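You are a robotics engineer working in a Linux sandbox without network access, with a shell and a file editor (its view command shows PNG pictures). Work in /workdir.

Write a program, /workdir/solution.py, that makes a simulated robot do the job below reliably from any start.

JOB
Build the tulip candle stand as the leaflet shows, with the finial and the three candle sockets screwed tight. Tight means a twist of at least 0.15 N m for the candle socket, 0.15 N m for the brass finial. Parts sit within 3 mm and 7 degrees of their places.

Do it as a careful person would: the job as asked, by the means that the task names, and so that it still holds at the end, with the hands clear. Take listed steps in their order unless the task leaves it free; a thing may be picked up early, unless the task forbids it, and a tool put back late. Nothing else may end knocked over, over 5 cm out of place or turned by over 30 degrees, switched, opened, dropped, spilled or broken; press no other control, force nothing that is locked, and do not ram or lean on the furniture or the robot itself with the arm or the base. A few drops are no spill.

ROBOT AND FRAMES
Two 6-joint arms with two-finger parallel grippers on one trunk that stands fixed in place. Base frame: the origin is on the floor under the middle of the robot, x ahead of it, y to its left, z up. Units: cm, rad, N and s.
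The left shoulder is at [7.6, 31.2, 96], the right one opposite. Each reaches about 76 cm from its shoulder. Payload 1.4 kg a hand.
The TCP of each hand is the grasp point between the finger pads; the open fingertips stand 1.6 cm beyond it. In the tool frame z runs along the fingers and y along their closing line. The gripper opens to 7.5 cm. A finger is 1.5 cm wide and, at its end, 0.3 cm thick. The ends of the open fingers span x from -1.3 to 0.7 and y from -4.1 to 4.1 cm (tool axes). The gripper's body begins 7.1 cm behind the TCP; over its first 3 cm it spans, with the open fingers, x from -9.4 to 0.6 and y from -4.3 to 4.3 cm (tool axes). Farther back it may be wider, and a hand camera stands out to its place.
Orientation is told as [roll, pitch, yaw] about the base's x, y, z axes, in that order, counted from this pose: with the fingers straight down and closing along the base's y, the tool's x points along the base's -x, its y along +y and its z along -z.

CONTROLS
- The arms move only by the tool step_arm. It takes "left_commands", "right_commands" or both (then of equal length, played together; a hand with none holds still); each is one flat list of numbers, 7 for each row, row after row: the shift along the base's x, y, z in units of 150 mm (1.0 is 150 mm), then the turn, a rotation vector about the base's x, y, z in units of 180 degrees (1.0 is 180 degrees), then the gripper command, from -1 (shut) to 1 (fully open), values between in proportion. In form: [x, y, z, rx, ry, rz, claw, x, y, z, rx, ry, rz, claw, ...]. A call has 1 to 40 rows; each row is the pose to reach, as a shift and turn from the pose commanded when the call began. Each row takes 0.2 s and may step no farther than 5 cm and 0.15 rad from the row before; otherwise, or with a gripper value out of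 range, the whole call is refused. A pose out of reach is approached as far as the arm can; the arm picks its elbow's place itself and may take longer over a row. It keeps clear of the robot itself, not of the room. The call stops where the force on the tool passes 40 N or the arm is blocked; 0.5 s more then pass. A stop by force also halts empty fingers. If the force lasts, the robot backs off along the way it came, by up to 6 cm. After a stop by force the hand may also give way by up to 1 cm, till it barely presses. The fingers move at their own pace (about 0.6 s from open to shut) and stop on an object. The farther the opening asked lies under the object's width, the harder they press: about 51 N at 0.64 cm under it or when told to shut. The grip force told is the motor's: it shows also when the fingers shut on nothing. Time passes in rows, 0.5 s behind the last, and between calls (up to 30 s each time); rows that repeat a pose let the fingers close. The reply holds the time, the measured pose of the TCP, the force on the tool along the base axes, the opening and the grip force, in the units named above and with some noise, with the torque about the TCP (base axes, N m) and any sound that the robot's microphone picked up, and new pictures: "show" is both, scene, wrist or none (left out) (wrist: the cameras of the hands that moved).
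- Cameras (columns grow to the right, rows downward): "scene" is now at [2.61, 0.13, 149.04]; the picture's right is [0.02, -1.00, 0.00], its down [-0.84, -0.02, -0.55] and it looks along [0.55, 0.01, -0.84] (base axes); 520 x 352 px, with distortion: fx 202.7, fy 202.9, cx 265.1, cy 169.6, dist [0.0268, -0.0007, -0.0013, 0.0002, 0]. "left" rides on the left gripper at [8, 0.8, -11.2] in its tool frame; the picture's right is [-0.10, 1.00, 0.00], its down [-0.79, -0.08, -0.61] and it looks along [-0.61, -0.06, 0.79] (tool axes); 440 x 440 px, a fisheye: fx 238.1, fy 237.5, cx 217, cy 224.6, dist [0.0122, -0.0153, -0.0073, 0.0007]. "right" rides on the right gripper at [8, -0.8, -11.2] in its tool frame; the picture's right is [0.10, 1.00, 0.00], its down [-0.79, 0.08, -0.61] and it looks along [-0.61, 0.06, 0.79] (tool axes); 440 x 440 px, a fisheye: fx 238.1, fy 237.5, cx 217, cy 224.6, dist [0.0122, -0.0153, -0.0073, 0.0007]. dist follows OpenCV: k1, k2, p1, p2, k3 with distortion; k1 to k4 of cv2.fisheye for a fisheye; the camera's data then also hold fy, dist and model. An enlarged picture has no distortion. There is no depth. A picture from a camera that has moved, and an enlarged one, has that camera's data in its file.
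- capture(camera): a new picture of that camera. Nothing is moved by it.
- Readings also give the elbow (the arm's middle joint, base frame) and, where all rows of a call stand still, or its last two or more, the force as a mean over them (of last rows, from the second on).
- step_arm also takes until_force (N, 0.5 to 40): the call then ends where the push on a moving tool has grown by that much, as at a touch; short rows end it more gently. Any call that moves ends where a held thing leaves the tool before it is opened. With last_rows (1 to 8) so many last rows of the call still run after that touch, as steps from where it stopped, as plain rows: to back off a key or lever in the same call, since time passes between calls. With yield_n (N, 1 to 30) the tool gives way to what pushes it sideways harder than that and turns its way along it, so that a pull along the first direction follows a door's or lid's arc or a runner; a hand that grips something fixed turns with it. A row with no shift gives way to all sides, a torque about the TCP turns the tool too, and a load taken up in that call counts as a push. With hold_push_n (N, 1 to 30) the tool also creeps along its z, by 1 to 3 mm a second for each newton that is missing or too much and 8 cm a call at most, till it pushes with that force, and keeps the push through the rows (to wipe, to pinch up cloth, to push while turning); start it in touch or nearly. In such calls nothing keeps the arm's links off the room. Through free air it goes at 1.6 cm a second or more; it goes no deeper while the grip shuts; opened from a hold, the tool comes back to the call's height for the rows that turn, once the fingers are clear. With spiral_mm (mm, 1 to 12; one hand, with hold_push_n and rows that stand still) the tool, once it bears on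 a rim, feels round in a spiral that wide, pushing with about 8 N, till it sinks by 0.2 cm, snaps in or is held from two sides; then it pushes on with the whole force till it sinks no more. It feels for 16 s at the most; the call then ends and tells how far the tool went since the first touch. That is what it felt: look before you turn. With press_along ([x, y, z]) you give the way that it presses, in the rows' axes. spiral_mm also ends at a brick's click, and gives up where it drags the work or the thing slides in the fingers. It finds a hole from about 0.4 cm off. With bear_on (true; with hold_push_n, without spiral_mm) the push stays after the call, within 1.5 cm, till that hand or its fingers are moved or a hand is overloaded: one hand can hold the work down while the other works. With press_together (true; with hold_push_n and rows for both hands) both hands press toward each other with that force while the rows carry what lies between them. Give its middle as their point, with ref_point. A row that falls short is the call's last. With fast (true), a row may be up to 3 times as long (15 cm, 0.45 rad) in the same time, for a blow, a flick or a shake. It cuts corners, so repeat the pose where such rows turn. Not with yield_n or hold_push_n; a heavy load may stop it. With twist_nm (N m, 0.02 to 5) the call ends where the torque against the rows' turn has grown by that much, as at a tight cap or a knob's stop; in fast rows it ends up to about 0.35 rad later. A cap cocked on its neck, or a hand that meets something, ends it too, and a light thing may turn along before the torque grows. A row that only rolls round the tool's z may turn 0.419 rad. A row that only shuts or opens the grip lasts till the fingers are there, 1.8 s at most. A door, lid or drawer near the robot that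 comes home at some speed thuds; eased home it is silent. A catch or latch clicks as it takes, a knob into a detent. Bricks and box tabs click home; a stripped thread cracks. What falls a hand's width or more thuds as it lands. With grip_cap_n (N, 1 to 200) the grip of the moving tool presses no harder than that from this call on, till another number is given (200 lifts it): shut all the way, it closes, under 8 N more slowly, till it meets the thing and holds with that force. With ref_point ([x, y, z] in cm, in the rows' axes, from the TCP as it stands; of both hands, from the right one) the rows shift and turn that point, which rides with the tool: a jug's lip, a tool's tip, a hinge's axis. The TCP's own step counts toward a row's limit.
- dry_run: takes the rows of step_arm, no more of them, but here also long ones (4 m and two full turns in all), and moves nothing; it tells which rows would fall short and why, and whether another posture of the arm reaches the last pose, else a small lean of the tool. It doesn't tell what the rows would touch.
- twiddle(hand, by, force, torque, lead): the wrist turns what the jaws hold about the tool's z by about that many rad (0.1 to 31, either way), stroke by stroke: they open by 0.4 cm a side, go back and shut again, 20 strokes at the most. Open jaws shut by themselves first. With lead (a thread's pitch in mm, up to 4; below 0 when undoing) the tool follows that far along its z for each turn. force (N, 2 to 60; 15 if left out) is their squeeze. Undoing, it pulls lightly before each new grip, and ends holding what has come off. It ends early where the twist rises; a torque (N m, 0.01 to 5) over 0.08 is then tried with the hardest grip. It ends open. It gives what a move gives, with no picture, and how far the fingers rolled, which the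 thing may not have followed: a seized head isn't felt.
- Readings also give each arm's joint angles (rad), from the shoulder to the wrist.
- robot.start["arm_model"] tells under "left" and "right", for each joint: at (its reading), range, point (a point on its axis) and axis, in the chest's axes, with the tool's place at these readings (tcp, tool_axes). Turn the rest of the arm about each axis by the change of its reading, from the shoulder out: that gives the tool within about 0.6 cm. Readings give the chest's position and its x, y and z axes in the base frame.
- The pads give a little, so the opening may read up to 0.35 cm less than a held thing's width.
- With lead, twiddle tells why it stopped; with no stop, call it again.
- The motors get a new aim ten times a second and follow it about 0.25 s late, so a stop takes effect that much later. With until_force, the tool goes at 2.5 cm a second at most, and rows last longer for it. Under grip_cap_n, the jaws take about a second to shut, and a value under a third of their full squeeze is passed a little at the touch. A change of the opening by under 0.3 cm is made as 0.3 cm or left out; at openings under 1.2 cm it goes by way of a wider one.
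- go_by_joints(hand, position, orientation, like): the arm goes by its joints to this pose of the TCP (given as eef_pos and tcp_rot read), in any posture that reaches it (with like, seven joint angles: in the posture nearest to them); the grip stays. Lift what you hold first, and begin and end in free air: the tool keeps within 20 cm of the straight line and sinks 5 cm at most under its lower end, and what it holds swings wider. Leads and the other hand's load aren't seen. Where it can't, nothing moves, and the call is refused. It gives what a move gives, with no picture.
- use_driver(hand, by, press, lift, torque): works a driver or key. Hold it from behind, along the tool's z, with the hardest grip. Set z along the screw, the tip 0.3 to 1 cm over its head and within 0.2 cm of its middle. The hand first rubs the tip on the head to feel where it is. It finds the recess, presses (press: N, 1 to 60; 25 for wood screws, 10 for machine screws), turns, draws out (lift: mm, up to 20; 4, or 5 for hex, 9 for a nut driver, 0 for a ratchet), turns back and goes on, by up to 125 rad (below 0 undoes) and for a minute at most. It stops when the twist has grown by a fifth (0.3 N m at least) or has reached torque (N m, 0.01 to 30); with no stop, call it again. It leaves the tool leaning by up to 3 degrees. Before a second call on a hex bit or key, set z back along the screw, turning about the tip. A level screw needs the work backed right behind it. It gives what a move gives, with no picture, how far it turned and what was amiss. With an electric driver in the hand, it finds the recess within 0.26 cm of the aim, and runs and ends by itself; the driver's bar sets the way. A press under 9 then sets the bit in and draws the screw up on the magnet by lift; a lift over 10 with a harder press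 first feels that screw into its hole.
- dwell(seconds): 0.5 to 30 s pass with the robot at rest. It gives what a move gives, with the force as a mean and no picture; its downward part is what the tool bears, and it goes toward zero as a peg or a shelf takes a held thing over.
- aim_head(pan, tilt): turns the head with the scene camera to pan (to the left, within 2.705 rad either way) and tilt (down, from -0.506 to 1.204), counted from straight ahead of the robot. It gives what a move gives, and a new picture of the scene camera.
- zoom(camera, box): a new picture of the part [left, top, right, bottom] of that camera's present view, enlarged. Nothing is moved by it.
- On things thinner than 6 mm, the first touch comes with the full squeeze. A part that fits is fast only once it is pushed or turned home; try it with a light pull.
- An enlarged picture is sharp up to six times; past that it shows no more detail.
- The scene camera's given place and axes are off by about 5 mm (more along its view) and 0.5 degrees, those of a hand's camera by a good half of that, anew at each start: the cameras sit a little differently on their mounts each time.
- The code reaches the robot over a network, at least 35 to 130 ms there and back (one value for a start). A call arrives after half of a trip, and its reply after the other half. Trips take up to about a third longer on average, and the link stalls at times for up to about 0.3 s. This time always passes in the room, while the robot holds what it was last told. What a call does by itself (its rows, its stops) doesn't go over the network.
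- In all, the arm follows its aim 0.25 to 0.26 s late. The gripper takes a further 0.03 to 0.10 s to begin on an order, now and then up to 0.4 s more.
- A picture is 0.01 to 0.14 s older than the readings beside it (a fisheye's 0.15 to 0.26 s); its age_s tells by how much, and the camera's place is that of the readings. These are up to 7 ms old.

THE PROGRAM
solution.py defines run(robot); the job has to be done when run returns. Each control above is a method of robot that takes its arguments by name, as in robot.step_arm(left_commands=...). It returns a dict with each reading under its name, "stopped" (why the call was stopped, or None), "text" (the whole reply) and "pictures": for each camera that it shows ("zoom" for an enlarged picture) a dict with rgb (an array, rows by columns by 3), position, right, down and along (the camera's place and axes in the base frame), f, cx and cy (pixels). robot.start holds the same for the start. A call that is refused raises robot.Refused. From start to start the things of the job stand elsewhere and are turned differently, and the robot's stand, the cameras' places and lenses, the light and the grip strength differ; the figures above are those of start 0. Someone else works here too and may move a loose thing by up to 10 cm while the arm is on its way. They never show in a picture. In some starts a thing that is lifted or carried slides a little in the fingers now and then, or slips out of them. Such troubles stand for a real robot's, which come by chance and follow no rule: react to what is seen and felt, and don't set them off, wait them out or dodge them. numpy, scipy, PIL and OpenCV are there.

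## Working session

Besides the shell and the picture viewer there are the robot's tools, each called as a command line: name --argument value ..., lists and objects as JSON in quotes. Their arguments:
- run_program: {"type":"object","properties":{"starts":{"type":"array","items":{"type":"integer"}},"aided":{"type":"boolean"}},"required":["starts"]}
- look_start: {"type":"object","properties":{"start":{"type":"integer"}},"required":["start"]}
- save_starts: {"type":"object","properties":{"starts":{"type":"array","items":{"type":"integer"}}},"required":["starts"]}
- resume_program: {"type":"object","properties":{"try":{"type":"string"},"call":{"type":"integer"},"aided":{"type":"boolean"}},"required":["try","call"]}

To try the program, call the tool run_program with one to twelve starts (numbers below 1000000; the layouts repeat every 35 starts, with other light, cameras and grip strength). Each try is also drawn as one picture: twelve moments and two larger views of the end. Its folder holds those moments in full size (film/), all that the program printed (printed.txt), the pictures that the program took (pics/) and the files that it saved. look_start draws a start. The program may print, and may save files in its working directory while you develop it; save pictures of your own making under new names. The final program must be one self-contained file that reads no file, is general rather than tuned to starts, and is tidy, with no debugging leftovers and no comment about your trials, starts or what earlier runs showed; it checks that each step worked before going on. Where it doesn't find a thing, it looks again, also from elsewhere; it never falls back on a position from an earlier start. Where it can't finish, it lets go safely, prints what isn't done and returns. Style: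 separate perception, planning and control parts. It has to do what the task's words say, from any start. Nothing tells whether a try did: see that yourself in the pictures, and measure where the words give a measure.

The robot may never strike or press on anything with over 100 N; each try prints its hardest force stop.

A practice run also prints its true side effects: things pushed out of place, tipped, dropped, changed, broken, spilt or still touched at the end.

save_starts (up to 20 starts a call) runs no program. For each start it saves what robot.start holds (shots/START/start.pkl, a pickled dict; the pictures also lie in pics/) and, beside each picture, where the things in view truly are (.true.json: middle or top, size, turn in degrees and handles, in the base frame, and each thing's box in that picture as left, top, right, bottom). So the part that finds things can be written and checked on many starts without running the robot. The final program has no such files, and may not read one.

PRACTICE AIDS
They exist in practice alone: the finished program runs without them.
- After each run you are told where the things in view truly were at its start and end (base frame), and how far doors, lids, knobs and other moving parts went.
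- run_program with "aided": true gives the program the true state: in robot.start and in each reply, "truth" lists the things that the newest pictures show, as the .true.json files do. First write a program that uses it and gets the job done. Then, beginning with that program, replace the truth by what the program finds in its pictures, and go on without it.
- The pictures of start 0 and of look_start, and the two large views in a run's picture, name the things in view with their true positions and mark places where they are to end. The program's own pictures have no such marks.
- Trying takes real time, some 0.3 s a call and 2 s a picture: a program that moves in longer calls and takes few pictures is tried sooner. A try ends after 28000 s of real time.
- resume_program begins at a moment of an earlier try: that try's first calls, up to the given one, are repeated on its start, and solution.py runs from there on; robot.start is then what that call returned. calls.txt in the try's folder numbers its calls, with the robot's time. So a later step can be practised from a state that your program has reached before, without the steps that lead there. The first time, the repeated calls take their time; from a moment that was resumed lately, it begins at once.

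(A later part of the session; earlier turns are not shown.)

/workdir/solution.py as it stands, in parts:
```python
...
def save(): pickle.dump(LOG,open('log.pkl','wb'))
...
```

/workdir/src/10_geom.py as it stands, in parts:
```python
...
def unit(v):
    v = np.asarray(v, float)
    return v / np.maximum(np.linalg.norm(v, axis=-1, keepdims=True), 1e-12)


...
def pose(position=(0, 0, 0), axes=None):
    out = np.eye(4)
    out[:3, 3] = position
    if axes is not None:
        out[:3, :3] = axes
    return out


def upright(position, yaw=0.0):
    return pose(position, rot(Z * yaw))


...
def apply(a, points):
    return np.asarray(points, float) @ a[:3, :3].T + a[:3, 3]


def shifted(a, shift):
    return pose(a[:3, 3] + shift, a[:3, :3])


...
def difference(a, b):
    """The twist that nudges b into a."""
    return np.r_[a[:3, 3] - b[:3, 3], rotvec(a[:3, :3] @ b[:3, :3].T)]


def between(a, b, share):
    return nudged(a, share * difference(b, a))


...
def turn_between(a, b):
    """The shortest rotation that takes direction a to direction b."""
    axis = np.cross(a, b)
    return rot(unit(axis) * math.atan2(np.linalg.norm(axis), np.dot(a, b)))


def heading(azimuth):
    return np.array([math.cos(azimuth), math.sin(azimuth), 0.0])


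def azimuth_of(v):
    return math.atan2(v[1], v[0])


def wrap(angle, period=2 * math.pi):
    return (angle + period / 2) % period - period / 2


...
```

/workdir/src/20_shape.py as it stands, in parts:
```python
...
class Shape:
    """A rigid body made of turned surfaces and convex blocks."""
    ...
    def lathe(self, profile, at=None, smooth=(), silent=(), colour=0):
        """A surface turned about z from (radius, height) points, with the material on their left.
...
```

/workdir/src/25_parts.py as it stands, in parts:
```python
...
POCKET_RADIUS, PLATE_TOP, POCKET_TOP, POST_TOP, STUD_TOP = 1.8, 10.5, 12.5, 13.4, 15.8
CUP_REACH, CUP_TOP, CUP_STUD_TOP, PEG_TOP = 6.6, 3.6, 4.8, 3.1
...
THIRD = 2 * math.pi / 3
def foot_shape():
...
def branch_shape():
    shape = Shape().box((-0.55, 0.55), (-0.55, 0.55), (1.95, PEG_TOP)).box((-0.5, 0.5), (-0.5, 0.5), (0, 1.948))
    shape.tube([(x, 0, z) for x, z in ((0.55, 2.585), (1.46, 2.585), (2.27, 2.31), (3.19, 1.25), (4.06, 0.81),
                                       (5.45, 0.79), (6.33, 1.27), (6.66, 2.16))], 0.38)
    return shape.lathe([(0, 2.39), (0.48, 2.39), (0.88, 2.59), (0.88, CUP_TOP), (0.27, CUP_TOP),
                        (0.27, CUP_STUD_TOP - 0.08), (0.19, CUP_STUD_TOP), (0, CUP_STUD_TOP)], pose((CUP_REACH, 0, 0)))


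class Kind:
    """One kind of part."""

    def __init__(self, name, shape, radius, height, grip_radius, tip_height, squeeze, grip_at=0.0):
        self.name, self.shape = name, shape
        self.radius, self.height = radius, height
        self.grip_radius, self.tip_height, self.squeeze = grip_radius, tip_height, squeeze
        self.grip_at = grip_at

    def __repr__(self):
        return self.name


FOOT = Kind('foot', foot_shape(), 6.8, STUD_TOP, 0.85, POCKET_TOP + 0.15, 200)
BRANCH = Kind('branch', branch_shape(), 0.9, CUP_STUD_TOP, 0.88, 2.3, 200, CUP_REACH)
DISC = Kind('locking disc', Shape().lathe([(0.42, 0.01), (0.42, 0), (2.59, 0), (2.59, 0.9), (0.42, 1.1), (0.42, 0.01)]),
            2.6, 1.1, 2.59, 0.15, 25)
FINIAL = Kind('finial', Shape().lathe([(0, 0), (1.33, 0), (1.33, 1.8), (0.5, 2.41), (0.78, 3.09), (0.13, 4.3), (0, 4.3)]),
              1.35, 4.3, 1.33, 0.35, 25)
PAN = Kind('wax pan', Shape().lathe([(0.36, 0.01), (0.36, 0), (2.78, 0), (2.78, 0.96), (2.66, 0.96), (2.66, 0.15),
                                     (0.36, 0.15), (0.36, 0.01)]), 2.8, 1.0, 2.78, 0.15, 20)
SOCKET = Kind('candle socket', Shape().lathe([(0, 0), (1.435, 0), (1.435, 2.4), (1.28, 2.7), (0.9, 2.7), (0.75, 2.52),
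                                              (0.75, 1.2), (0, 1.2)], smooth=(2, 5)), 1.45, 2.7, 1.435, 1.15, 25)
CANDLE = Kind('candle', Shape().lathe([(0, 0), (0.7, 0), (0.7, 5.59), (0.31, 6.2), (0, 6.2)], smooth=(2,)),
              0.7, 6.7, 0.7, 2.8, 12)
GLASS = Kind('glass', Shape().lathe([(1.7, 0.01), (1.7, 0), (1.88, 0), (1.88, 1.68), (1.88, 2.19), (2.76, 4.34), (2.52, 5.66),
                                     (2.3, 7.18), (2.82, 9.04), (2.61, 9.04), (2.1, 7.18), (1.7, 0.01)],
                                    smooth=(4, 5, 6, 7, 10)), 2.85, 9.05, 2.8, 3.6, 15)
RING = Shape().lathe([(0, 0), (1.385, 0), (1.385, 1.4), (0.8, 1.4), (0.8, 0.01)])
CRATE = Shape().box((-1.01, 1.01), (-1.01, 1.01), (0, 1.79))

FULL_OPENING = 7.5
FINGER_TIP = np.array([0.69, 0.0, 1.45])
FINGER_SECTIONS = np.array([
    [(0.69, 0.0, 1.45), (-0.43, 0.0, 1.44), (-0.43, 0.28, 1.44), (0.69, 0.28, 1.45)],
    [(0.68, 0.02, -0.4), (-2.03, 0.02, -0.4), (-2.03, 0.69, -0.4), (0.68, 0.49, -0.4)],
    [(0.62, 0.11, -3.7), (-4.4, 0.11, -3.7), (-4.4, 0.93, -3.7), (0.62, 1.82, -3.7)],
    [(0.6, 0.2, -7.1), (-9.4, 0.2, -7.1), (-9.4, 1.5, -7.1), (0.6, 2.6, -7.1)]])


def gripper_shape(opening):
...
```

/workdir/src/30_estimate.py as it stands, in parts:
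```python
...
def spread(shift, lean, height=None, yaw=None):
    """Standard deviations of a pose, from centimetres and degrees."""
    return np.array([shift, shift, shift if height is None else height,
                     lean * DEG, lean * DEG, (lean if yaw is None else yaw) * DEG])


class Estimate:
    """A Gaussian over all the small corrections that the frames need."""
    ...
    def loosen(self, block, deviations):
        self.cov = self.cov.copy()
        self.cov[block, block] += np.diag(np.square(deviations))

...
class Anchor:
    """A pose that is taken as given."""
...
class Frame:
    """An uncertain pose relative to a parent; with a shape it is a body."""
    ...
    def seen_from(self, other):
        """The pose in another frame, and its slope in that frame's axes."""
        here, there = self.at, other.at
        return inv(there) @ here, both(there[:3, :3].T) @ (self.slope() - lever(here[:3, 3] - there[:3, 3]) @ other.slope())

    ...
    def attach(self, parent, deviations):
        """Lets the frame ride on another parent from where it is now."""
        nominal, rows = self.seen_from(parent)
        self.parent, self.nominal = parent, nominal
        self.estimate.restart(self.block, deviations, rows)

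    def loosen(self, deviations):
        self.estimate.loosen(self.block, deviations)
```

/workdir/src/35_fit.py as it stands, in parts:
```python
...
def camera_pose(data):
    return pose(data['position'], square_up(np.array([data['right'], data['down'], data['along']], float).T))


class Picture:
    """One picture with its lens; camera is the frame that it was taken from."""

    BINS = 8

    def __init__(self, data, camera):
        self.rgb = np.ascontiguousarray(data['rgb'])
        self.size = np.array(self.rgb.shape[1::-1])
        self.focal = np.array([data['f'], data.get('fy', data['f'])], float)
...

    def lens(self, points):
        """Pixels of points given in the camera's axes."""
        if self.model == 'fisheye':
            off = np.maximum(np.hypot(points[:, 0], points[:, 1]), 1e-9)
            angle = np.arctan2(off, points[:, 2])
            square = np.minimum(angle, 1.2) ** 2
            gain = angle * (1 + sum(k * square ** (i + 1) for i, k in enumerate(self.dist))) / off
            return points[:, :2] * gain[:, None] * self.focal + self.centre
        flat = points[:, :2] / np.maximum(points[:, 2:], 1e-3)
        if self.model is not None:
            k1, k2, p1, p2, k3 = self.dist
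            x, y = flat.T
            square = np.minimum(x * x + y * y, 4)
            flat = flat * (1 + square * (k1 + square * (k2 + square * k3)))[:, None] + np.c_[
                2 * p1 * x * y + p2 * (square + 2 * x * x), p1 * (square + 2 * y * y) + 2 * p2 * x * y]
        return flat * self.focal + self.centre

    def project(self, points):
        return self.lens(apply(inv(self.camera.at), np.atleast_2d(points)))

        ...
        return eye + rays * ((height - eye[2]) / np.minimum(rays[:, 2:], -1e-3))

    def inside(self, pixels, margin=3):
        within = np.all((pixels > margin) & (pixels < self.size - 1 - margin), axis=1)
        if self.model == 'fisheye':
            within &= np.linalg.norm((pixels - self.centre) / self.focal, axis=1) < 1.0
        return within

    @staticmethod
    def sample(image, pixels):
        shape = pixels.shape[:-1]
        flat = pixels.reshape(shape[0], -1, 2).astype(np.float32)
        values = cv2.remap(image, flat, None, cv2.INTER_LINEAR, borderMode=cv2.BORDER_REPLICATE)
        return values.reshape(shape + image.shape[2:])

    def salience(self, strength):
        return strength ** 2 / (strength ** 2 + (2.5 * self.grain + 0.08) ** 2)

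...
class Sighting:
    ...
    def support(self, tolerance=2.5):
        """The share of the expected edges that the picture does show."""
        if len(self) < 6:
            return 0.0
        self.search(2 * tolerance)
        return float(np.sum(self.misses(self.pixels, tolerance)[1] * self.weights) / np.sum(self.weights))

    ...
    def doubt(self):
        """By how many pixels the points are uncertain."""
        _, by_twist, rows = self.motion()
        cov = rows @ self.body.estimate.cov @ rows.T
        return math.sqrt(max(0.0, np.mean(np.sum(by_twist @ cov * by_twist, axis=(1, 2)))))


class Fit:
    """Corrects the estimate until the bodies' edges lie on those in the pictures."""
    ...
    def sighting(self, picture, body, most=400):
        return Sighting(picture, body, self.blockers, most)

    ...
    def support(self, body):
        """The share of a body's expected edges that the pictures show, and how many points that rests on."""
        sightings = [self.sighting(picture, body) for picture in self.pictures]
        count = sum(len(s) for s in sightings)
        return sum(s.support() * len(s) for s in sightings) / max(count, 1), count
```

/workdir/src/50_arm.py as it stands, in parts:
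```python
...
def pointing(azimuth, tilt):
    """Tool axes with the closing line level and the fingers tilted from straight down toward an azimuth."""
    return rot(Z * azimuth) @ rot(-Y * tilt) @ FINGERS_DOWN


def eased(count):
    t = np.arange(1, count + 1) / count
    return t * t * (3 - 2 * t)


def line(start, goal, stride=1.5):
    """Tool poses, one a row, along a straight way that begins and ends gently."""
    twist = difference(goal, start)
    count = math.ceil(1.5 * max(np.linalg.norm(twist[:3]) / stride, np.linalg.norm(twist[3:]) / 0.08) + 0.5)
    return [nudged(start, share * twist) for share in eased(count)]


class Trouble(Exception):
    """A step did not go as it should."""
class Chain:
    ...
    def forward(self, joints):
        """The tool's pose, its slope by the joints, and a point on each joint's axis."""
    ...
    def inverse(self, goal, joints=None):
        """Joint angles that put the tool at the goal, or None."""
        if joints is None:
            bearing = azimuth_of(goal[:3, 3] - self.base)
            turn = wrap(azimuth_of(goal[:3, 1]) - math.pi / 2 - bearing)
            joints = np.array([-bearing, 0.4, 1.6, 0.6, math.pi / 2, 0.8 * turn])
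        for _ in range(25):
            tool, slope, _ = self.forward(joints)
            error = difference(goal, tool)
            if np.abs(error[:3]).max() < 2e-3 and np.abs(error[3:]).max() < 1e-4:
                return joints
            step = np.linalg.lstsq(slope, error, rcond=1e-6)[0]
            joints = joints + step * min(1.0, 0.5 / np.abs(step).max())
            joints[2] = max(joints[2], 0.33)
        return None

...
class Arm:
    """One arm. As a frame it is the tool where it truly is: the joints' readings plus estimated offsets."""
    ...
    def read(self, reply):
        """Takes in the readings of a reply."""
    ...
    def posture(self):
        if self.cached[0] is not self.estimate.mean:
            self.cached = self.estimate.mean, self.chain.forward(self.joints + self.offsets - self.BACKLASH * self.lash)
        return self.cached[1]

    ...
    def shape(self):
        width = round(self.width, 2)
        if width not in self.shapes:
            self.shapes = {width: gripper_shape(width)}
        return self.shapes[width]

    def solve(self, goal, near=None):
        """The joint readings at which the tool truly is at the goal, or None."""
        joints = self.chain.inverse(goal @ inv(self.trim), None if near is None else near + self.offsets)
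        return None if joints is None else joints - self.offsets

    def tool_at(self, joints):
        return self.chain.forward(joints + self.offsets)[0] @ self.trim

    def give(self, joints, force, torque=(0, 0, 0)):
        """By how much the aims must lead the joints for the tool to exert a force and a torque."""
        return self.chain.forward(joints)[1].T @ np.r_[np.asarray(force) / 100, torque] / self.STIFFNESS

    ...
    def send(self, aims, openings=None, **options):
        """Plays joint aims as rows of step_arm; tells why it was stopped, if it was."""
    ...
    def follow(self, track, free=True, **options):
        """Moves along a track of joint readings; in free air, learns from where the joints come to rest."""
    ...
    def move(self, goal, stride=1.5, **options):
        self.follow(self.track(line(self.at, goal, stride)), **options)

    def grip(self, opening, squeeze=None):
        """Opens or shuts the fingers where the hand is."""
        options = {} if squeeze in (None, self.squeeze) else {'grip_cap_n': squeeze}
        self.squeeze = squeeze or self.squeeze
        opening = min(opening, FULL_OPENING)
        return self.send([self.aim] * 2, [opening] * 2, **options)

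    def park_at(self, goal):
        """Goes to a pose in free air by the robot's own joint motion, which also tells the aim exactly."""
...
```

```bash
cd /workdir && python - <<'E'
s=open('src/50_arm.py').read()
s=s.replace('''            joints = np.array([-bearing, 0.4, 1.6, 0.6, math.pi / 2, 0.8 * turn])
''','''            mirror = -np.sign(self.axes[0, 2])
            joints = np.array([-mirror * bearing, 0.4, 1.6, 0.6, math.pi / 2, 0.8 * mirror * turn])
''')
s=s.replace('''                return joints
            step''','''                return wrap(joints)
            step''')
open('src/50_arm.py','w').write(s)
s=open('src/25_parts.py').read()
a=s.index('class Kind:'); b=s.index('RING = ')
s=s[:a]+'''class Kind:
    """One kind of part.

    bulk lists upright cylinders (x, y, radius, bottom, top) that enclose it. It is gripped on a round side of
    grip_radius that stands grip_at along its x, with the fingertips tip_height above its bottom.
    """

    def __init__(self, name, shape, bulk, weight, grip_radius, tip_height, squeeze, grip_at=0.0):
        self.name, self.shape, self.bulk, self.weight = name, shape, np.array(bulk, float), weight
        self.grip_radius, self.tip_height, self.squeeze, self.grip_at = grip_radius, tip_height, squeeze, grip_at
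        self.height = self.bulk[:, 4].max()
        self.middle = np.array([grip_at / 2, 0, self.height / 2])
        self.size = math.hypot(grip_at / 2 + self.bulk[:, 2].max(), self.height / 2)

    def __repr__(self):
        return self.name


def turned(profile, smooth=()):
    return Shape().lathe(profile, smooth=smooth)


FOOT = Kind('foot', foot_shape(),
            [(0, 0, 6.8, 0, 2.6), (0, 0, 2.9, 2.6, POCKET_TOP), (0, 0, 0.85, POCKET_TOP, POST_TOP), (0, 0, 0.4, POST_TOP, STUD_TOP)]
            + [(*(r * heading(k * THIRD))[:2], 0.7, 9.7, 10.9) for k in range(3) for r in (3.6, 5.0, 6.4)],
            weight=12.0, grip_radius=0.85, tip_height=POCKET_TOP + 0.15, squeeze=200)
BRANCH = Kind('branch', branch_shape(),
              [(0, 0, 0.8, 0, PEG_TOP), (1.6, 0, 0.7, 1.9, 3.0), (3.0, 0, 0.7, 0.8, 2.3), (4.4, 0, 0.7, 0.4, 1.2),
               (CUP_REACH, 0, 0.9, 0.6, CUP_TOP), (CUP_REACH, 0, 0.3, CUP_TOP, CUP_STUD_TOP)],
              weight=0.7, grip_radius=0.88, tip_height=2.3, squeeze=200, grip_at=CUP_REACH)
DISC = Kind('locking disc', turned([(0.42, 0.01), (0.42, 0), (2.59, 0), (2.59, 0.9), (0.42, 1.1), (0.42, 0.01)]),
            [(0, 0, 2.6, 0, 1.1)], weight=0.8, grip_radius=2.59, tip_height=0.15, squeeze=25)
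FINIAL = Kind('finial', turned([(0, 0), (1.33, 0), (1.33, 1.8), (0.5, 2.41), (0.78, 3.09), (0.13, 4.3), (0, 4.3)]),
              [(0, 0, 1.35, 0, 2.1), (0, 0, 0.8, 2.1, 4.3)], weight=0.5, grip_radius=1.33, tip_height=0.35, squeeze=25)
PAN = Kind('wax pan', turned([(0.36, 0.01), (0.36, 0), (2.78, 0), (2.78, 0.96), (2.66, 0.96), (2.66, 0.15), (0.36, 0.15),
                              (0.36, 0.01)]),
           [(0, 0, 2.8, 0, 1.0)], weight=0.3, grip_radius=2.78, tip_height=0.15, squeeze=20)
SOCKET = Kind('candle socket', turned([(0, 0), (1.435, 0), (1.435, 2.4), (1.28, 2.7), (0.9, 2.7), (0.75, 2.52), (0.75, 1.2),
                                       (0, 1.2)], smooth=(2, 5)),
              [(0, 0, 1.45, 0, 2.7)], weight=0.5, grip_radius=1.435, tip_height=1.15, squeeze=25)
CANDLE = Kind('candle', turned([(0, 0), (0.7, 0), (0.7, 5.59), (0.31, 6.2), (0, 6.2)], smooth=(2,)),
              [(0, 0, 0.7, 0, 6.7)], weight=0.1, grip_radius=0.7, tip_height=2.8, squeeze=12)
GLASS = Kind('glass', turned([(1.7, 0.01), (1.7, 0), (1.88, 0), (1.88, 1.68), (1.88, 2.19), (2.76, 4.34), (2.52, 5.66),
                              (2.3, 7.18), (2.82, 9.04), (2.61, 9.04), (2.1, 7.18), (1.7, 0.01)], smooth=(4, 5, 6, 7, 10)),
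             [(0, 0, 1.9, 0, 2.5), (0, 0, 2.85, 2.5, 9.05)], weight=0.5, grip_radius=2.8, tip_height=3.6, squeeze=15)
'''+s[b:]
open('src/25_parts.py','w').write(s)
E
cat > src/40_eyes.py <<'E'

# =====================================================================================
# Perception: looking at the parts
# =====================================================================================

LOOSE = spread(0.15, 0.2, 0.03, 1.0)


class Part(Frame):
    """A part of the stand. Its parent is the table, the hand that holds it or the part that it sits on."""

    def __init__(self, kind, parent, nominal, deviations):
        super().__init__(parent, nominal, deviations, kind.shape)
        self.kind = kind
        self.holder = None

    @property
    def middle(self):
        return apply(self.at, self.kind.middle)


class Eyes:
    """The cameras, and what has been seen with them."""

    def __init__(self, robot, estimate, arms):
        self.robot, self.estimate, self.arms = robot, estimate, arms
        self.table = Frame(Anchor(estimate), upright((0, 0, 74.0)), spread(0, 0.02, 0.3, 0))
        self.lens = robot.start['pictures']['scene']
        self.camera = Frame(Anchor(estimate, camera_pose(self.lens)), np.eye(4), spread(0.4, 0.5, 0.7))
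        self.parts = []

    def zoom(self, arm, centre, radius):
        """An enlarged picture round a point, by an arm's camera or, with None, by the head's."""
        owner = arm or self
        whole = Lens(owner.lens, owner.camera)
        pixel = whole.project(centre)[0]
        half = max(radius * whole.focal[0] / np.linalg.norm(centre - owner.camera.at[:3, 3]), whole.size[1] / 12)
        half = np.minimum(half * whole.size / whole.size[1], whole.size / 2)
        pixel = np.clip(pixel, half, whole.size - half)
        box = [int(round(v)) for v in (*(pixel - half), *(pixel + half))]
        reply = self.robot.zoom(camera=arm.side if arm else 'scene', box=box)
        return Picture(reply['pictures']['zoom'], owner.camera)

    def whole(self, arm):
        name = arm.side if arm else 'scene'
        return Picture(self.robot.capture(camera=name)['pictures'][name], (arm or self).camera)

    def fit(self, pictures, bodies):
        return Fit(self.estimate, pictures, bodies, [*self.arms, *self.parts]).run()
E
python - <<'E'
s=open('/workdir/src/35_fit.py').read()
a=s.index('class Picture:'); b=s.index('    def lens(self'); c=s.index('    @staticmethod\n    def sample')
s=s[:a]+'''class Lens:
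    """How a camera, given as a frame, maps points to pixels."""

    def __init__(self, data, camera):
        self.camera = camera
        self.size = np.array(data['rgb'].shape[1::-1])
        self.focal = np.array([data['f'], data.get('fy', data['f'])], float)
        self.centre = np.array([data['cx'], data['cy']], float)
        self.model, self.dist = data.get('model'), data.get('dist')

'''+s[b:c].rstrip()+'''


class Picture(Lens):
    """One picture, with the edges in it."""

    BINS = 8

    def __init__(self, data, camera):
        super().__init__(data, camera)
        self.rgb = np.ascontiguousarray(data['rgb'])
        tone = cv2.GaussianBlur(np.sqrt(self.rgb.astype(np.float32) + 12), (0, 0), 0.9)
        self.slope = [cv2.Sobel(tone, cv2.CV_32F, *order, ksize=3) / 8 for order in ((1, 0), (0, 1))]
        self.grain = max(0.02, float(np.percentile(np.sqrt(sum(g ** 2 for g in self.slope).sum(axis=2)), 30)))
        self.maps = {}

'''+s[c:]
open('/workdir/src/35_fit.py','w').write(s)
E
cat > src/60_plan.py <<'E'

# =====================================================================================
# Planning: grasps, viewpoints and ways through free air
# =====================================================================================

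def grasp(kind, at, azimuth, tilt):
    """The tool's pose that grips a part standing at a pose."""
    axes = turn_between(Z, at[:3, 2]) @ pointing(azimuth, tilt)
    ahead = np.cross(axes[:, 1], at[:3, 2])
    tip = apply(at, (kind.grip_at, 0, kind.tip_height)) - (0.56 * math.cos(tilt) - 0.4 * math.sin(tilt)) * ahead
    return pose(tip - axes @ FINGER_TIP, axes)


def hand_balls(opening):
    """Balls (x, y, z, radius) in the tool's axes that stand for the fingers, the gripper, the camera and the wrist."""
    balls = []
    for side in (1, -1):
        sections = (FINGER_SECTIONS + (0, opening / 2, 0)) * (1, side, 1)
        for near, far in zip(sections[:-1], sections[1:]):
            for share in (0, 0.33, 0.67):
                corners = near + share * (far - near)
                balls += [(*point, 0.05) for point in (*corners, (corners[0] + corners[1]) / 2, (corners[2] + corners[3]) / 2)]
    balls += [(x, y, -9, 2.2) for x in (-7.6, -4.4, -1.2) for y in (-4, 0, 4)]
    balls += [(-4.4, 0, z, 3.4) for z in (-13, -17, -21, -25)]
    balls += [(8.5, 0, -12, 2.3), (5, 0, -12.5, 1.3), (2, 0, -12.5, 1.3)]
    return np.array(balls)


def part_balls(kind):
    """Balls in the part's axes that stand for its underside and flanks."""
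    return np.array([(x + radius * math.cos(a), y + radius * math.sin(a), z, 0.05) for x, y, radius, low, high in kind.bulk
                     for a in np.arange(8) * math.pi / 4 for z in (low, high)])


def placed(balls, at):
    return np.c_[apply(at, balls[:, :3]), balls[:, 3]]


def arm_balls(arm, joints):
    """Balls that stand for a whole arm in a posture."""
    tool, _, points = arm.chain.forward(joints + arm.offsets)
    forearm = [(*(points[2] + share * (points[3] - points[2])), 4.5) for share in np.linspace(0, 1, 5)]
    return np.vstack([placed(hand_balls(arm.opening), tool), forearm])


class Obstacles:
    """Parts as upright cylinders, and other things as balls."""

    def __init__(self, bodies, balls=None, floor=-np.inf):
        rows = [np.c_[apply(at, np.c_[kind.bulk[:, :2], kind.bulk[:, 3:].mean(axis=1)]), kind.bulk[:, 2],
                      (kind.bulk[:, 4] - kind.bulk[:, 3]) / 2] for kind, at in bodies]
        self.cylinders = np.vstack(rows) if rows else np.array([[0, 0, -1e3, 0, 0]])
        self.balls, self.floor = balls, floor

    def clearance(self, balls):
        offset = balls[:, None, :3] - self.cylinders[:, :3]
        out = np.hypot(offset[..., 0], offset[..., 1]) - self.cylinders[:, 3]
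        up = np.abs(offset[..., 2]) - self.cylinders[:, 4]
        gaps = np.hypot(np.maximum(out, 0), np.maximum(up, 0)) + np.minimum(np.maximum(out, up), 0)
        least = np.min(np.minimum(gaps.min(axis=1), balls[:, 2] - self.floor) - balls[:, 3])
        if self.balls is not None:
            apart = np.linalg.norm(balls[:, None, :3] - self.balls[:, :3], axis=2) - balls[:, 3:] - self.balls[:, 3]
            least = min(least, apart.min() - 1.5)
        return float(least)


class Planner:
    """Chooses poses and ways from what the eyes know."""

    def __init__(self, eyes, arms):
        self.eyes, self.arms = eyes, arms

    def other(self, arm):
        return self.arms[1] if arm is self.arms[0] else self.arms[0]

    def obstacles(self, without=(), arm=None, floor=-np.inf):
        """The parts but those named and, for an arm, the other arm."""
        bodies = [(part.kind, part.at) for part in self.eyes.parts if part not in without]
        other = None if arm is None else self.other(arm)
        return Obstacles(bodies, other and arm_balls(other, other.joints), self.eyes.table.at[2, 3] + floor)

    def route(self, arm, goal):
        """A track of joint readings from where the arm is up, across and down to a goal."""
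        start, end = arm.at, arm.solve(goal)
        if arm.chain.room(end) < 0.03:
            raise Trouble('the %s arm does not reach' % arm.side)
        balls = hand_balls(max(arm.opening, arm.width))
        if arm.held:
            balls = np.vstack([balls, placed(part_balls(arm.held.kind), arm.held.local)])
        room = self.obstacles([arm.held], arm, floor=1.5)
        floor = min(start[2, 3], goal[2, 3])
        best = None
        for back in (0, 5, 10, 15):
            for height in floor + np.array([0, 2, 4, 6, 8, 10, 12, 15, 18, 21, 24, 27]):
                vias = [self.raised(arm, at, height, back) for at in (start, goal)]
                first, last = arm.solve(vias[0], arm.joints), arm.solve(vias[1], end)
                if min(arm.chain.room(first), arm.chain.room(last)) < 0.05:
                    break
                across = [arm.tool_at(first + share * (last - first)) for share in np.linspace(0, 1, 14)]
                gap = min(room.clearance(placed(balls, at)) for at in across)
                for at, via in zip((start, goal), vias):
                    there = room.clearance(placed(balls, at))
                    for share in (0.25, 0.5, 0.75):
                        on_way = room.clearance(placed(balls, between(at, via, share)))
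                        gap = min(gap, on_way if on_way < min(there, 2.0) - 0.3 else np.inf)
                if best is None or gap > best[0] + 0.2:
                    best = gap, vias, first, last
                if gap >= 2.5:
                    break
            if best and best[0] >= 2.5:
                break
        if best is None or best[0] < 0.6:
            raise Trouble('the %s arm has no free way' % arm.side)
        _, vias, first, last = best
        track = arm.track(line(start, vias[0], 2.5)) if np.abs(difference(vias[0], start)).max() > 0.1 else []
        way = np.linalg.norm(vias[1][:3, 3] - vias[0][:3, 3])
        count = math.ceil(1.5 * max(way / 3.5, np.abs(last - first).max() / 0.12) + 0.5)
        track += [first + share * (last - first) for share in eased(count)]
        if np.abs(difference(vias[1], goal)).max() > 0.1:
            track += [arm.solve(at, last) for at in line(vias[1], goal, 2.0)]
        return track

    @staticmethod
    def raised(arm, at, height, back):
        """The pose lifted to a height and, where that is far up, drawn back toward the arm's base."""
        lift = max(0.0, height - at[2, 3])
        return shifted(at, lift * Z - back * unit((at[:3, 3] - arm.chain.base) * (1, 1, 0)))

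    @staticmethod
    def bearing(arm, point):
        return azimuth_of(point - arm.chain.base)

    def ease(self, arm, poses, opening, room):
        """How comfortable a set of tool poses is: 1 at best, under 0 when out of reach or in the way of something."""
        balls, joints, worst = hand_balls(opening), None, 1.0
        for at in poses:
            joints = arm.solve(at, joints)
            worst = min(worst, (arm.chain.room(joints) - 0.08) / 0.3)
            if worst < 0:
                return worst
            worst = min(worst, (room.clearance(placed(balls, at)) - 0.1) / 1.0)
        return worst

    def watching(self, arm, point, away_from):
        """A pose from which an idle arm's camera sees a point from the side, across the line of the working camera."""
        room, options = self.obstacles(arm=arm, floor=2.0), []
        sight = point - away_from
        for turn in np.arange(-60, 61, 15) * DEG:
            azimuth = self.bearing(arm, point) + turn
            for distance, rise, tilt in ((24, 4, 45), (24, 8, 40), (28, 4, 45), (28, 10, 40), (32, 12, 40)):
                axes = pointing(azimuth, tilt * DEG)
                eye = point - distance * heading(azimuth) + rise * Z
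                at = pose(eye - axes @ arm.camera.nominal[:3, 3], axes)
                joints = arm.solve(at)
                if arm.chain.room(joints) < 0.15:
                    continue
                gap = room.clearance(arm_balls(arm, joints))
                across = abs(math.sin(azimuth - azimuth_of(sight)))
                options.append((min(gap, 3.5) + 3 * across - 0.08 * distance - 0.05 * rise - 0.2 * abs(turn), gap, at))
        options = [option for option in options if option[1] > 2.0]
        return max(options, key=lambda option: option[0])[2] if options else None
E
cat > dev.py <<'E'

# ---------------------------------------------------------------- development hooks
import pickle, time, os, traceback, sys
from PIL import Image
np.set_printoptions(precision=2, suppress=True, linewidth=200)
MM = np.array([10, 10, 10, 1 / DEG, 1 / DEG, 1 / DEG])
REC = []; SHOT = [0]; TAG = ['']
class Recorder:
    def __init__(s, robot):
        s.r = robot; s.start = robot.start; s.Refused = robot.Refused; s.n = 0; s.last = robot.start; s.truth = {}
        s.f = open('rec.pkl', 'wb'); pickle.dump(('start', {}, robot.start), s.f)
    def __getattr__(s, name):
        def call(**kw):
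            r = getattr(s.r, name)(**kw); s.n += 1; s.last = r
            pickle.dump((name, kw, r), s.f); s.f.flush()
            if r.get('stopped'): print('   [call %d stopped: %s]' % (s.n, r['stopped']))
            return r
        return call
def overlay(fit, pic, scale=1.0):
    im = cv2.resize(pic.rgb, None, fx=scale, fy=scale, interpolation=cv2.INTER_CUBIC)
    for b in fit.bodies:
        s = fit.sighting(pic, b, 300)
        col = (0, 255, 255) if isinstance(b, Arm) else (255, 0, 255) if isinstance(b.parent, Arm) else (0, 255, 0)
        for u in s.pixels:
            cv2.circle(im, tuple(int(round(16 * x)) for x in (u + 0.5) * scale - 0.5), 14, col, -1, cv2.LINE_AA, 4)
    return im[::-1, ::-1] if pic.camera.at[2, 1] > 0 else im
def name_of(b): return b.side if isinstance(b, Arm) else b.kind.name.split()[-1] if hasattr(b, 'kind') else 'holder'
_run = Fit.run
def run_logged(fit, *a, **k):
    t0 = time.time(); cam = fit.pictures[0].camera
    before = [b.seen_from(cam)[0] if not isinstance(b, Arm) else inv(cam.at) @ b.at for b in fit.bodies]
    out = _run(fit, *a, **k); SHOT[0] += 1; t1 = time.time()
    text = []
    for b, p in zip(fit.bodies, before):
        sups = [(lambda s: '%.2f/%d' % (s.support(), len(s)))(fit.sighting(pic, b)) for pic in fit.pictures]
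        if any(not x.endswith('/0') for x in sups):
            text.append('%s %s d%.1f' % (name_of(b), ','.join(sups), 10 * np.linalg.norm((inv(cam.at) @ b.at)[:3, 3] - p[:3, 3])))
    print('  #%d %s (%.1fs): %s' % (SHOT[0], TAG[0], t1 - t0, '; '.join(text)))
    ims = [np.ascontiguousarray(overlay(fit, p)) for p in fit.pictures]
    h = max(i.shape[0] for i in ims)
    im = np.hstack([np.pad(i, ((0, h - i.shape[0]), (0, 0), (0, 0))) for i in ims])
    cv2.putText(im, '%d %s' % (SHOT[0], TAG[0]), (4, 18), 0, 0.6, (255, 255, 0), 2)
    Image.fromarray(im).save('f%03d.jpg' % SHOT[0], quality=88)
    return out
Fit.run = run_logged
def things(reply):
    t = reply.get('truth', [])
    return t
def truth_parts(robot, eyes):
    T = things(robot.start); out = {}
    def add(kind, xy, z, yaw):
        p = Part(kind, eyes.table, upright((xy[0], xy[1], z), yaw), spread(0.3, 0.2, 0.03, 1.5)); eyes.parts.append(p); out.setdefault(kind, []).append(p); return p
    for t in sorted(T, key=lambda t: t['centre'][0]):
        n, c, yaw = t['name'], np.array(t['centre']), t['yaw'] * DEG
        if 'foot' in n: add(FOOT, c, 0, yaw + math.pi / 2)
        elif 'branch' in n: add(BRANCH, c - 3.46 * heading(yaw), 0.6, yaw)
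        else:
            kind = {'pan': PAN, 'candle': CANDLE, 'glass': GLASS, 'disc': DISC, 'socket': SOCKET, 'finial': FINIAL}.get(n.split()[-1])
            if kind: add(kind, c, 0.6, 0)
    if FINIAL not in out:
        c = out[CANDLE]; add(FINIAL, out[DISC][0].at[:3, 3] - (c[1].at[:3, 3] - c[0].at[:3, 3]), 0.6, 0)
    if len(out[SOCKET]) == 2: add(SOCKET, 2 * out[SOCKET][1].at[:3, 3] - out[SOCKET][0].at[:3, 3], 0.6, 0)
    return out
E
cat > x1.py <<'E'
def run(robot):
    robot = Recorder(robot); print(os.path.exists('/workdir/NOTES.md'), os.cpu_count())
    est = Estimate(); L, R = arms = [Arm(robot, s, est) for s in ('left', 'right')]
    eyes = Eyes(robot, est, arms); plan = Planner(eyes, arms); P = truth_parts(robot, eyes); foot = P[FOOT][0]
    def go(arm, goal):
        arm.follow(plan.route(arm, goal)); print('  go', difference(arm.at, goal) * MM)
    def fine(arm, goal, stride=0.5, **k):
        arm.move(goal, stride, **k); print('  mv', difference(arm.at, goal) * MM, 'f', arm.force, 'lag', (arm.aim - arm.joints) * 1e3)
    def tr(name):
        r = robot.capture(camera='scene'); print('  truth', [(t['centre'], t['yaw'], t['tilt']) for t in things(r) if name in t['name']])
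    for arm in arms: arm.park_at(pose((25, 42 * arm.sign, 99), pointing(0.3 * arm.sign, 25 * DEG)))
    F = foot.at[:3, 3]
    for arm in (R, L):
        b = plan.bearing(arm, F)
        for turn, back, z, w in ((30, 7, 94, 7.5), (-30, 7, 94, 3.0)):
            az = b + turn * DEG * arm.sign; arm.opening = w
            go(arm, pose(np.r_[(F - back * heading(az))[:2], z], pointing(az, 35 * DEG))); TAG[0] = 'calib'
            if w > 7: eyes.fit([eyes.whole(arm)], [arm, foot])
            eyes.fit([eyes.zoom(arm, (foot.at[:3, 3] + 12 * Z + arm.at[:3, 3]) / 2, 7)], [arm, foot])
            print('  off', arm.offsets * 1e3, 'mount', est.mean[arm.camera.block] * MM)
        if arm is R: arm.opening = 7.5; go(arm, pose((25, 42 * arm.sign, 99), pointing(0.3 * arm.sign, 25 * DEG)))
    # carry the foot
    yaw = azimuth_of(foot.at[:3, 0]); b = plan.bearing(L, F)
    az = b + wrap(yaw - b, THIRD / 2); L.opening = 3.2
    g = lambda: grasp(FOOT, foot.at, az, 35 * DEG)
    go(L, shifted(g(), 3 * Z)); TAG[0] = 'foot'
    eyes.fit([eyes.zoom(L, foot.at[:3, 3] + 13 * Z, 6)], [L, foot])
    fine(L, g()); eyes.fit([eyes.zoom(L, foot.at[:3, 3] + 13 * Z, 5)], [L, foot]); print('  err', difference(L.at, g()) * MM)
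    L.grip(0, 200); print('  width', L.width); start = L.at
    for load in (3, 6, 9, 10, 11, 12, 13, 14, 15, 16, 17, 18):
        aims = [L.solve(start, L.joints) + L.give(L.joints, Z * load)] * 3; L.send(aims)
        print('  load', load, difference(L.at, start) * MM, 'f', L.force, 'T', L.torque, 'w', L.width)
        if L.at[2, 3] > start[2, 3] + 0.7: break
    L.load = load - 2; L.way = np.array([0, -1, -1, -1, 0, 0.]); tr('foot')
    foot.attach(L, spread(0.1, 1)); L.held = foot
    fine(L, shifted(start, 1.2 * Z), free=False); fine(L, shifted(start, 1.2 * Z), free=False); tr('foot')
    site = np.array([P[CANDLE][0].at[0, 3] + 3, (P[DISC][0].at[1, 3] + P[SOCKET][0].at[1, 3]) / 2, 74])
    want = upright(site, yaw + wrap(-20 * DEG - yaw, THIRD))
    goal = want @ inv(upright(F, yaw)) @ start
    fine(L, shifted(goal, 1.2 * Z), 0.6, free=False); tr('foot')
    fine(L, goal, 0.3, free=False)
    for load in np.linspace(L.load, 0, 4)[1:]:
        L.send([L.solve(goal, L.joints) + L.give(L.joints, Z * load)] * 3); print('  load', load, difference(L.at, goal) * MM, 'f', L.force)
    L.load = 0; L.held = None; at = foot.at
    foot.put(eyes.table, upright((at[0, 3], at[1, 3], 0), azimuth_of(at[:3, 0])), spread(0.4, 0.02, 0.01, 3))
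    L.grip(3.5); fine(L, shifted(L.at, 4 * Z), 1); TAG[0] = 'set'
    eyes.fit([eyes.zoom(L, foot.at[:3, 3] + 10 * Z, 8)], [L, foot]); tr('foot'); print('  foot', foot.at[:3, 3], azimuth_of(foot.at[:3, 0]) / DEG)
    # branches
    free = [0, 1, 2]; tilt = 30 * DEG
    for br in P[BRANCH]:
        best = None
        for k in free:
            seat = foot.at @ upright((0, 0, 0), k * THIRD) @ pose((POCKET_RADIUS, 0, PLATE_TOP))
            for rel in np.arange(-180, 180, 10) * DEG:
                a0, a1 = azimuth_of(br.at[:3, 0]) + rel, azimuth_of(seat[:3, 0]) + rel
                t0, t1 = wrap(a0 - plan.bearing(L, br.middle)), wrap(a1 - plan.bearing(L, apply(seat, (6.6, 0, 0))))
                if max(abs(t0), abs(t1)) > 110 * DEG: continue
                g0, g1 = grasp(BRANCH, br.at, a0, tilt), grasp(BRANCH, seat, a1, tilt)
                e = min(plan.ease(L, [g0, shifted(g0, 4 * Z)], 3.2, plan.obstacles([br])), plan.ease(L, [g1, shifted(g1, 5 * Z)], 3.2, plan.obstacles([br])))
                score = e + 0.3 * max(abs(t0), abs(t1))* (1 if br is not P[BRANCH][2] else 0) * 0 - 0.2 * (t0 ** 2 + t1 ** 2)
                if best is None or score > best[0]: best = score, e, k, rel, t0 / DEG, t1 / DEG
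        print('BRANCH', best); _, e, k, rel = best[:4]; free.remove(k)
        if e < 0: continue
        local = upright((0, 0, 0), k * THIRD) @ pose((POCKET_RADIUS, 0, PLATE_TOP))
        g = lambda: grasp(BRANCH, br.at, azimuth_of(br.at[:3, 0]) + rel, tilt); L.opening = 3.2
        go(L, shifted(g(), 3.5 * Z)); TAG[0] = 'pick'
        eyes.fit([eyes.zoom(L, br.middle + Z, 6)], [L, br])
        fine(L, g()); eyes.fit([eyes.zoom(L, br.middle, 5)], [L, br]); print('  err', difference(L.at, g()) * MM)
        L.grip(0, 200); print('  width', L.width); br.attach(L, spread(0.1, 1.5)); L.held = br; L.load = 0.7
        fine(L, shifted(L.at, 3 * Z), 0.4); TAG[0] = 'held'
        eyes.fit([eyes.zoom(L, br.middle, 5)], [L, br]); print('  in hand', est.mean[br.block] * MM, 'w', L.width)
        goal = lambda h: shifted(foot.at @ local, h * Z) @ inv(br.local)
        mouth = apply(foot.at @ local, (0, 0, 2))
        go(L, goal(4.0)); w = plan.watching(R, mouth, L.camera.at[:3, 3]); go(R, w)
        near = [foot] + [p for p in P[BRANCH] if p.parent is foot]
        def look(tag, r=4.5):
            TAG[0] = tag; m = apply(foot.at @ local, (1, 0, 2.5))
            eyes.fit([eyes.zoom(L, m, r), eyes.zoom(R, m, r)], near + [L, br])
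            rel_, _ = br.seen_from(foot); print('  rel', difference(inv(local) @ rel_, np.eye(4)) * MM, 'sd', br.doubt(foot) * MM)
        look('hover', 6); fine(L, goal(2.4), 0.3); look('near'); fine(L, goal(2.3), 0.3); look('near')
        for h in (1.4, 0.7, 0):
            fine(L, goal(h), 0.2, free=False); print('  T', L.torque)
        br.loosen(spread(0.05, 1)); look('in')
        br.attach(foot, spread(0.1, 2)); L.held = None; L.load = 0; L.grip(3.2); fine(L, shifted(L.at, 3 * Z), 1); look('left'); tr('branch')
    go(R, pose((25, -42, 99), pointing(-0.3, 25 * DEG))); go(L, pose((25, 42, 99), pointing(0.3, 25 * DEG)))
E
cat > mk.sh <<'E'
#!/bin/bash
# mk.sh extra files... : builds solution.py
cd /workdir; cat src/*.py "$@" > solution.py; python -m pyflakes solution.py 2>/dev/null | head; python -m py_compile solution.py
E
chmod +x mk.sh; ./mk.sh dev.py x1.py
```

```text
(no output)
```

run_program --starts '[0,5]' --aided true

```text
start 0: the program crashed; ended at 56 s after 32 calls; force stops 0; side effects: laleh base is still touched; picture: runs/008_start0/film.png
truly, at the start (base frame, cm): candle stand foot middle [48.1, 2.4, 81.9], turned -118.0 degrees; wax pan middle [37.9, -23.6, 75.1], turned -93.0 degrees; short candle middle [36.4, 26.8, 77.7], turned -92.0 degrees; red tulip glass middle [37.4, -32.8, 79.1], turned -93.0 degrees; brass branch middle [53.9, 35.2, 77.0], turned -92.0 degrees; brass branch middle [45.4, 35.6, 77.0], turned -92.0 degrees; wax pan middle [46.5, -24.0, 75.1], turned -93.0 degrees; short candle middle [45.0, 26.5, 77.7], turned -92.0 degrees; red tulip glass middle [54.6, -33.7, 79.1], turned -93.0 degrees; red tulip glass middle [46.0, -33.3, 79.1], turned -93.0 degrees; wax pan middle [55.1,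 -24.4, 75.1], turned -93.0 degrees; short candle middle [53.6, 26.2, 77.7], turned -92.0 degrees; brass branch middle [36.8, 35.9, 77.0], turned -92.0 degrees; locking disc middle [47.7, 19.9, 75.1], turned -92.0 degrees; candle socket middle [38.3, -15.9, 75.9], turned -93.0 degrees; candle socket middle [46.9, -16.3, 75.9], turned -93.0 degrees
truly, at the end (base frame, cm): candle stand foot middle [48.0, 2.4, 81.9], turned -118.0 degrees; wax pan middle [37.9, -23.6, 75.1], turned -93.0 degrees; short candle middle [36.4, 26.8, 77.7], turned -92.0 degrees; red tulip glass middle [37.4, -32.8, 79.1], turned -93.0 degrees; brass branch middle [53.9, 35.2, 77.0], turned -92.0 degrees; brass branch middle [45.4, 35.6, 77.0], turned -92.0 degrees; wax pan middle [46.5, -24.0, 75.1], turned -93.0 degrees; short candle middle [45.0, 26.5, 77.7], turned -92.0 degrees; red tulip glass middle [54.6, -33.7, 79.1], turned -93.0 degrees; red tulip glass middle [46.0, -33.3, 79.1], turned -93.0 degrees; wax pan middle [55.1, -24.4, 75.1], turned -93.0 degrees; short candle middle [53.6, 26.2, 77.7], turned -92.0 degrees; brass branch middle [36.8, 35.9, 77.0], turned -92.0 degrees; locking disc middle [47.7, 19.9, 75.1], turned -92.0 degrees; candle socket middle [38.3, -15.9, 75.9], turned -93.0 degrees; candle socket middle [46.9, -16.3, 75.9], turned -93.0 degrees
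1  -3.12] T [-0.03 -0.15  0.09] w 1.65
  load 6 [ 0.52 -0.06  1.42 -0.26 -0.23  0.21] f [-1.45  0.86 -6.69] T [-0.06 -0.05  0.02] w 1.65
  load 9 [ 0.6  -0.88  1.79 -0.34 -0.21  0.07] f [-2.26  1.03 -9.52] T [-0.06 -0.06 -0.01] w 1.65
  load 10 [ 0.91 -0.72  2.24 -0.39 -0.32  0.12] f [  0.18   0.15 -10.09] T [-0.01  0.04 -0.03] w 1.65
  load 11 [ 1.02 -0.65  2.4  -0.46 -0.28  0.14] f [ -0.61   0.41 -11.03] T [ 0.   -0.03 -0.03] w 1.65
  load 12 [ 1.08 -0.81  2.61 -0.47 -0.27  0.05] f [ -2.3    1.83 -12.25] T [-0.06 -0.09  0.05] w 1.65
  load 13 [ 1.17 -0.82  2.91 -0.52 -0.37  0.05] f [ -2.35   1.41 -13.83] T [-0.03 -0.04  0.02] w 1.65
  load 14 [ 1.18 -1.12  2.9  -0.44 -0.42  0.11] f [ -0.95   0.54 -14.18] T [0.01 0.01 0.03] w 1.65
  load 15 [ 1.39 -0.92  2.95 -0.5  -0.36  0.25] f [  0.04  -0.42 -14.1 ] T [ 0.03  0.07 -0.02] w 1.65
  load 16 [ 1.24 -1.5   3.26 -0.63 -0.41  0.07] f [  0.4   -0.21 -15.11] T [0.01 0.06 0.01] w 1.65
  load 17 [ 2.21 -2.18  4.52 -0.79 -0.64  0.05] f [ -0.51  -0.2  -15.03] T [0.06 0.1  0.  ] w 1.65
   [call 30 stopped: stopped in row 3 (left hand): the arm was blocked; the commanded pose is now the measured one]
  load 18 [ 0.63 -1.08  1.22 -0.42  0.09 -0.13] f [ -0.03   0.31 -15.41] T [ 0.15  0.04 -0.03] w 1.65
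  truth [([48.2, 2.2, 82.0], -118.0, 1)]
   [call 32 stopped: stopped in row 7 (left hand): the arm was blocked; the commanded pose is now the measured one]
Traceback (most recent call last):
  File "solution.py", line 1323, in run
    fine(L, shifted(start, 1.2 * Z), free=False); fine(L, shifted(start, 1.2 * Z), free=False); tr('foot')
    ~~~~^^^^^^^^^^^^^^^^^^^^^^^^^^^^^^^^^^^^^^^^
  File "solution.py", line 1295, in fine
    arm.move(goal, stride, **k); print('  mv', difference(arm.at, goal) * MM, 'f', arm.force, 'lag', (arm.aim - arm.joints) * 1e3)
    ~~~~~~~~^^^^^^^^^^^^^^^^^^^
  File "solution.py", line 1047, in move
    self.follow(self.track(line(self.at, goal, stride)), **options)
    ~~~~~~~~~~~^^^^^^^^^^^^^^^^^^^^^^^^^^^^^^^^^^^^^^^^^^^^^^^^^^^^
  File "solution.py", line 1039, in follow
    raise Trouble('the %s arm was stopped: %s' % (self.side, stopped))
<run_path>.Trouble: the left arm was stopped: stopped in row 7 (left hand): the arm was blocked; the commanded pose is now the measured one

start 5: the program crashed; ended at 55 s after 32 calls; force stops 0; side effects: laleh base is still touched; picture: runs/008_start5/film.png
truly, at the start (base frame, cm): candle stand foot middle [48.7, 2.6, 81.9], turned -69.0 degrees; wax pan middle [36.7, -24.8, 75.1], turned -93.0 degrees; short candle middle [38.3, 28.2, 77.7], turned -81.0 degrees; red tulip glass middle [36.3, -34.0, 79.1], turned -93.0 degrees; brass branch middle [53.9, 39.8, 77.0], turned -81.0 degrees; brass branch middle [45.4, 38.5, 77.0], turned -81.0 degrees; wax pan middle [45.3, -25.2, 75.1], turned -93.0 degrees; short candle middle [46.8, 29.5, 77.7], turned -81.0 degrees; red tulip glass middle [53.5, -34.9, 79.1], turned -93.0 degrees; red tulip glass middle [44.9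, -34.5, 79.1], turned -93.0 degrees; wax pan middle [53.9, -25.6, 75.1], turned -93.0 degrees; short candle middle [55.3, 30.8, 77.7], turned -81.0 degrees; brass branch middle [36.9, 37.2, 77.0], turned -81.0 degrees; locking disc middle [50.8, 23.5, 75.1], turned -81.0 degrees; candle socket middle [37.1, -17.1, 75.9], turned -93.0 degrees; candle socket middle [45.7, -17.5, 75.9], turned -93.0 degrees
truly, at the end (base frame, cm): candle stand foot middle [48.9, 2.5, 82.2], turned -71.0 degrees; wax pan middle [36.7, -24.8, 75.1], turned -93.0 degrees; short candle middle [38.3, 28.2, 77.7], turned -81.0 degrees; red tulip glass middle [36.3, -34.0, 79.1], turned -93.0 degrees; brass branch middle [53.9, 39.8, 77.0], turned -81.0 degrees; brass branch middle [45.4, 38.5, 77.0], turned -81.0 degrees; wax pan middle [45.3, -25.2, 75.1], turned -93.0 degrees; short candle middle [46.8, 29.5, 77.7], turned -81.0 degrees; red tulip glass middle [53.5, -34.9, 79.1], turned -93.0 degrees; red tulip glass middle [44.9, -34.5, 79.1], turned -93.0 degrees; wax pan middle [53.9, -25.6, 75.1], turned -93.0 degrees; short candle middle [55.3, 30.8, 77.7], turned -81.0 degrees; brass branch middle [36.9, 37.2, 77.0], turned -81.0 degrees; locking disc middle [50.8, 23.5, 75.1], turned -81.0 degrees; candle socket middle [37.1, -17.1, 75.9], turned -93.0 degrees; candle socket middle [45.7, -17.5, 75.9], turned -93.0 degrees
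5 -0.04  0.05] w 1.64
  load 10 [ 0.88 -0.85  2.68 -0.22 -0.39  0.01] f [ 0.46  0.17 -8.78] T [0.05 0.1  0.04] w 1.64
  load 11 [ 1.33 -0.61  2.78 -0.2  -0.41  0.14] f [ -0.94   0.38 -10.25] T [0.01 0.01 0.  ] w 1.64
  load 12 [ 1.53 -0.81  2.88 -0.2  -0.41  0.02] f [ -1.1    1.07 -12.08] T [-0.03 -0.01  0.01] w 1.64
  load 13 [ 1.4  -1.2   3.04 -0.19 -0.47  0.03] f [  0.66  -0.68 -11.47] T [0.04 0.12 0.07] w 1.64
  load 14 [ 1.72 -1.09  3.14 -0.19 -0.47  0.05] f [  2.81  -1.36 -12.47] T [0.03 0.12 0.02] w 1.64
  load 15 [ 1.46 -1.46  3.57 -0.25 -0.55  0.03] f [ -0.68   0.11 -14.09] T [0.1  0.06 0.  ] w 1.64
   [call 28 stopped: stopped in row 3 (left hand): the arm was blocked; the commanded pose is now the measured one]
  load 16 [ 0.76 -0.59  0.92  0.03 -0.2   0.1 ] f [  0.75  -0.56 -14.59] T [0.05 0.22 0.09] w 1.64
   [call 29 stopped: stopped in row 5 (left hand): the arm was blocked; the commanded pose is now the measured one]
  load 17 [ 1.58 -0.62  1.98 -0.1  -0.28  0.07] f [ -1.03   0.61 -15.46] T [0.12 0.12 0.03] w 1.64
   [call 30 stopped: stopped in row 5 (left hand): the arm was blocked; the commanded pose is now the measured one]
  load 18 [ 3.49 -1.85  3.05 -0.4  -0.81  0.13] f [ -0.8    1.02 -15.73] T [0.04 0.22 0.03] w 1.64
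  truth [([49.3, 2.3, 82.2], -69.0, 2)]
   [call 32 stopped: stopped in row 7 (left hand): the arm was blocked; the commanded pose is now the measured one]
Traceback (most recent call last):
  File "solution.py", line 1323, in run
    fine(L, shifted(start, 1.2 * Z), free=False); fine(L, shifted(start, 1.2 * Z), free=False); tr('foot')
    ~~~~^^^^^^^^^^^^^^^^^^^^^^^^^^^^^^^^^^^^^^^^
  File "solution.py", line 1295, in fine
    arm.move(goal, stride, **k); print('  mv', difference(arm.at, goal) * MM, 'f', arm.force, 'lag', (arm.aim - arm.joints) * 1e3)
    ~~~~~~~~^^^^^^^^^^^^^^^^^^^
  File "solution.py", line 1047, in move
    self.follow(self.track(line(self.at, goal, stride)), **options)
    ~~~~~~~~~~~^^^^^^^^^^^^^^^^^^^^^^^^^^^^^^^^^^^^^^^^^^^^^^^^^^^^
  File "solution.py", line 1039, in follow
    raise Trouble('the %s arm was stopped: %s' % (self.side, stopped))
<run_path>.Trouble: the left arm was stopped: stopped in row 7 (left hand): the arm was blocked; the commanded pose is now the measured one
```

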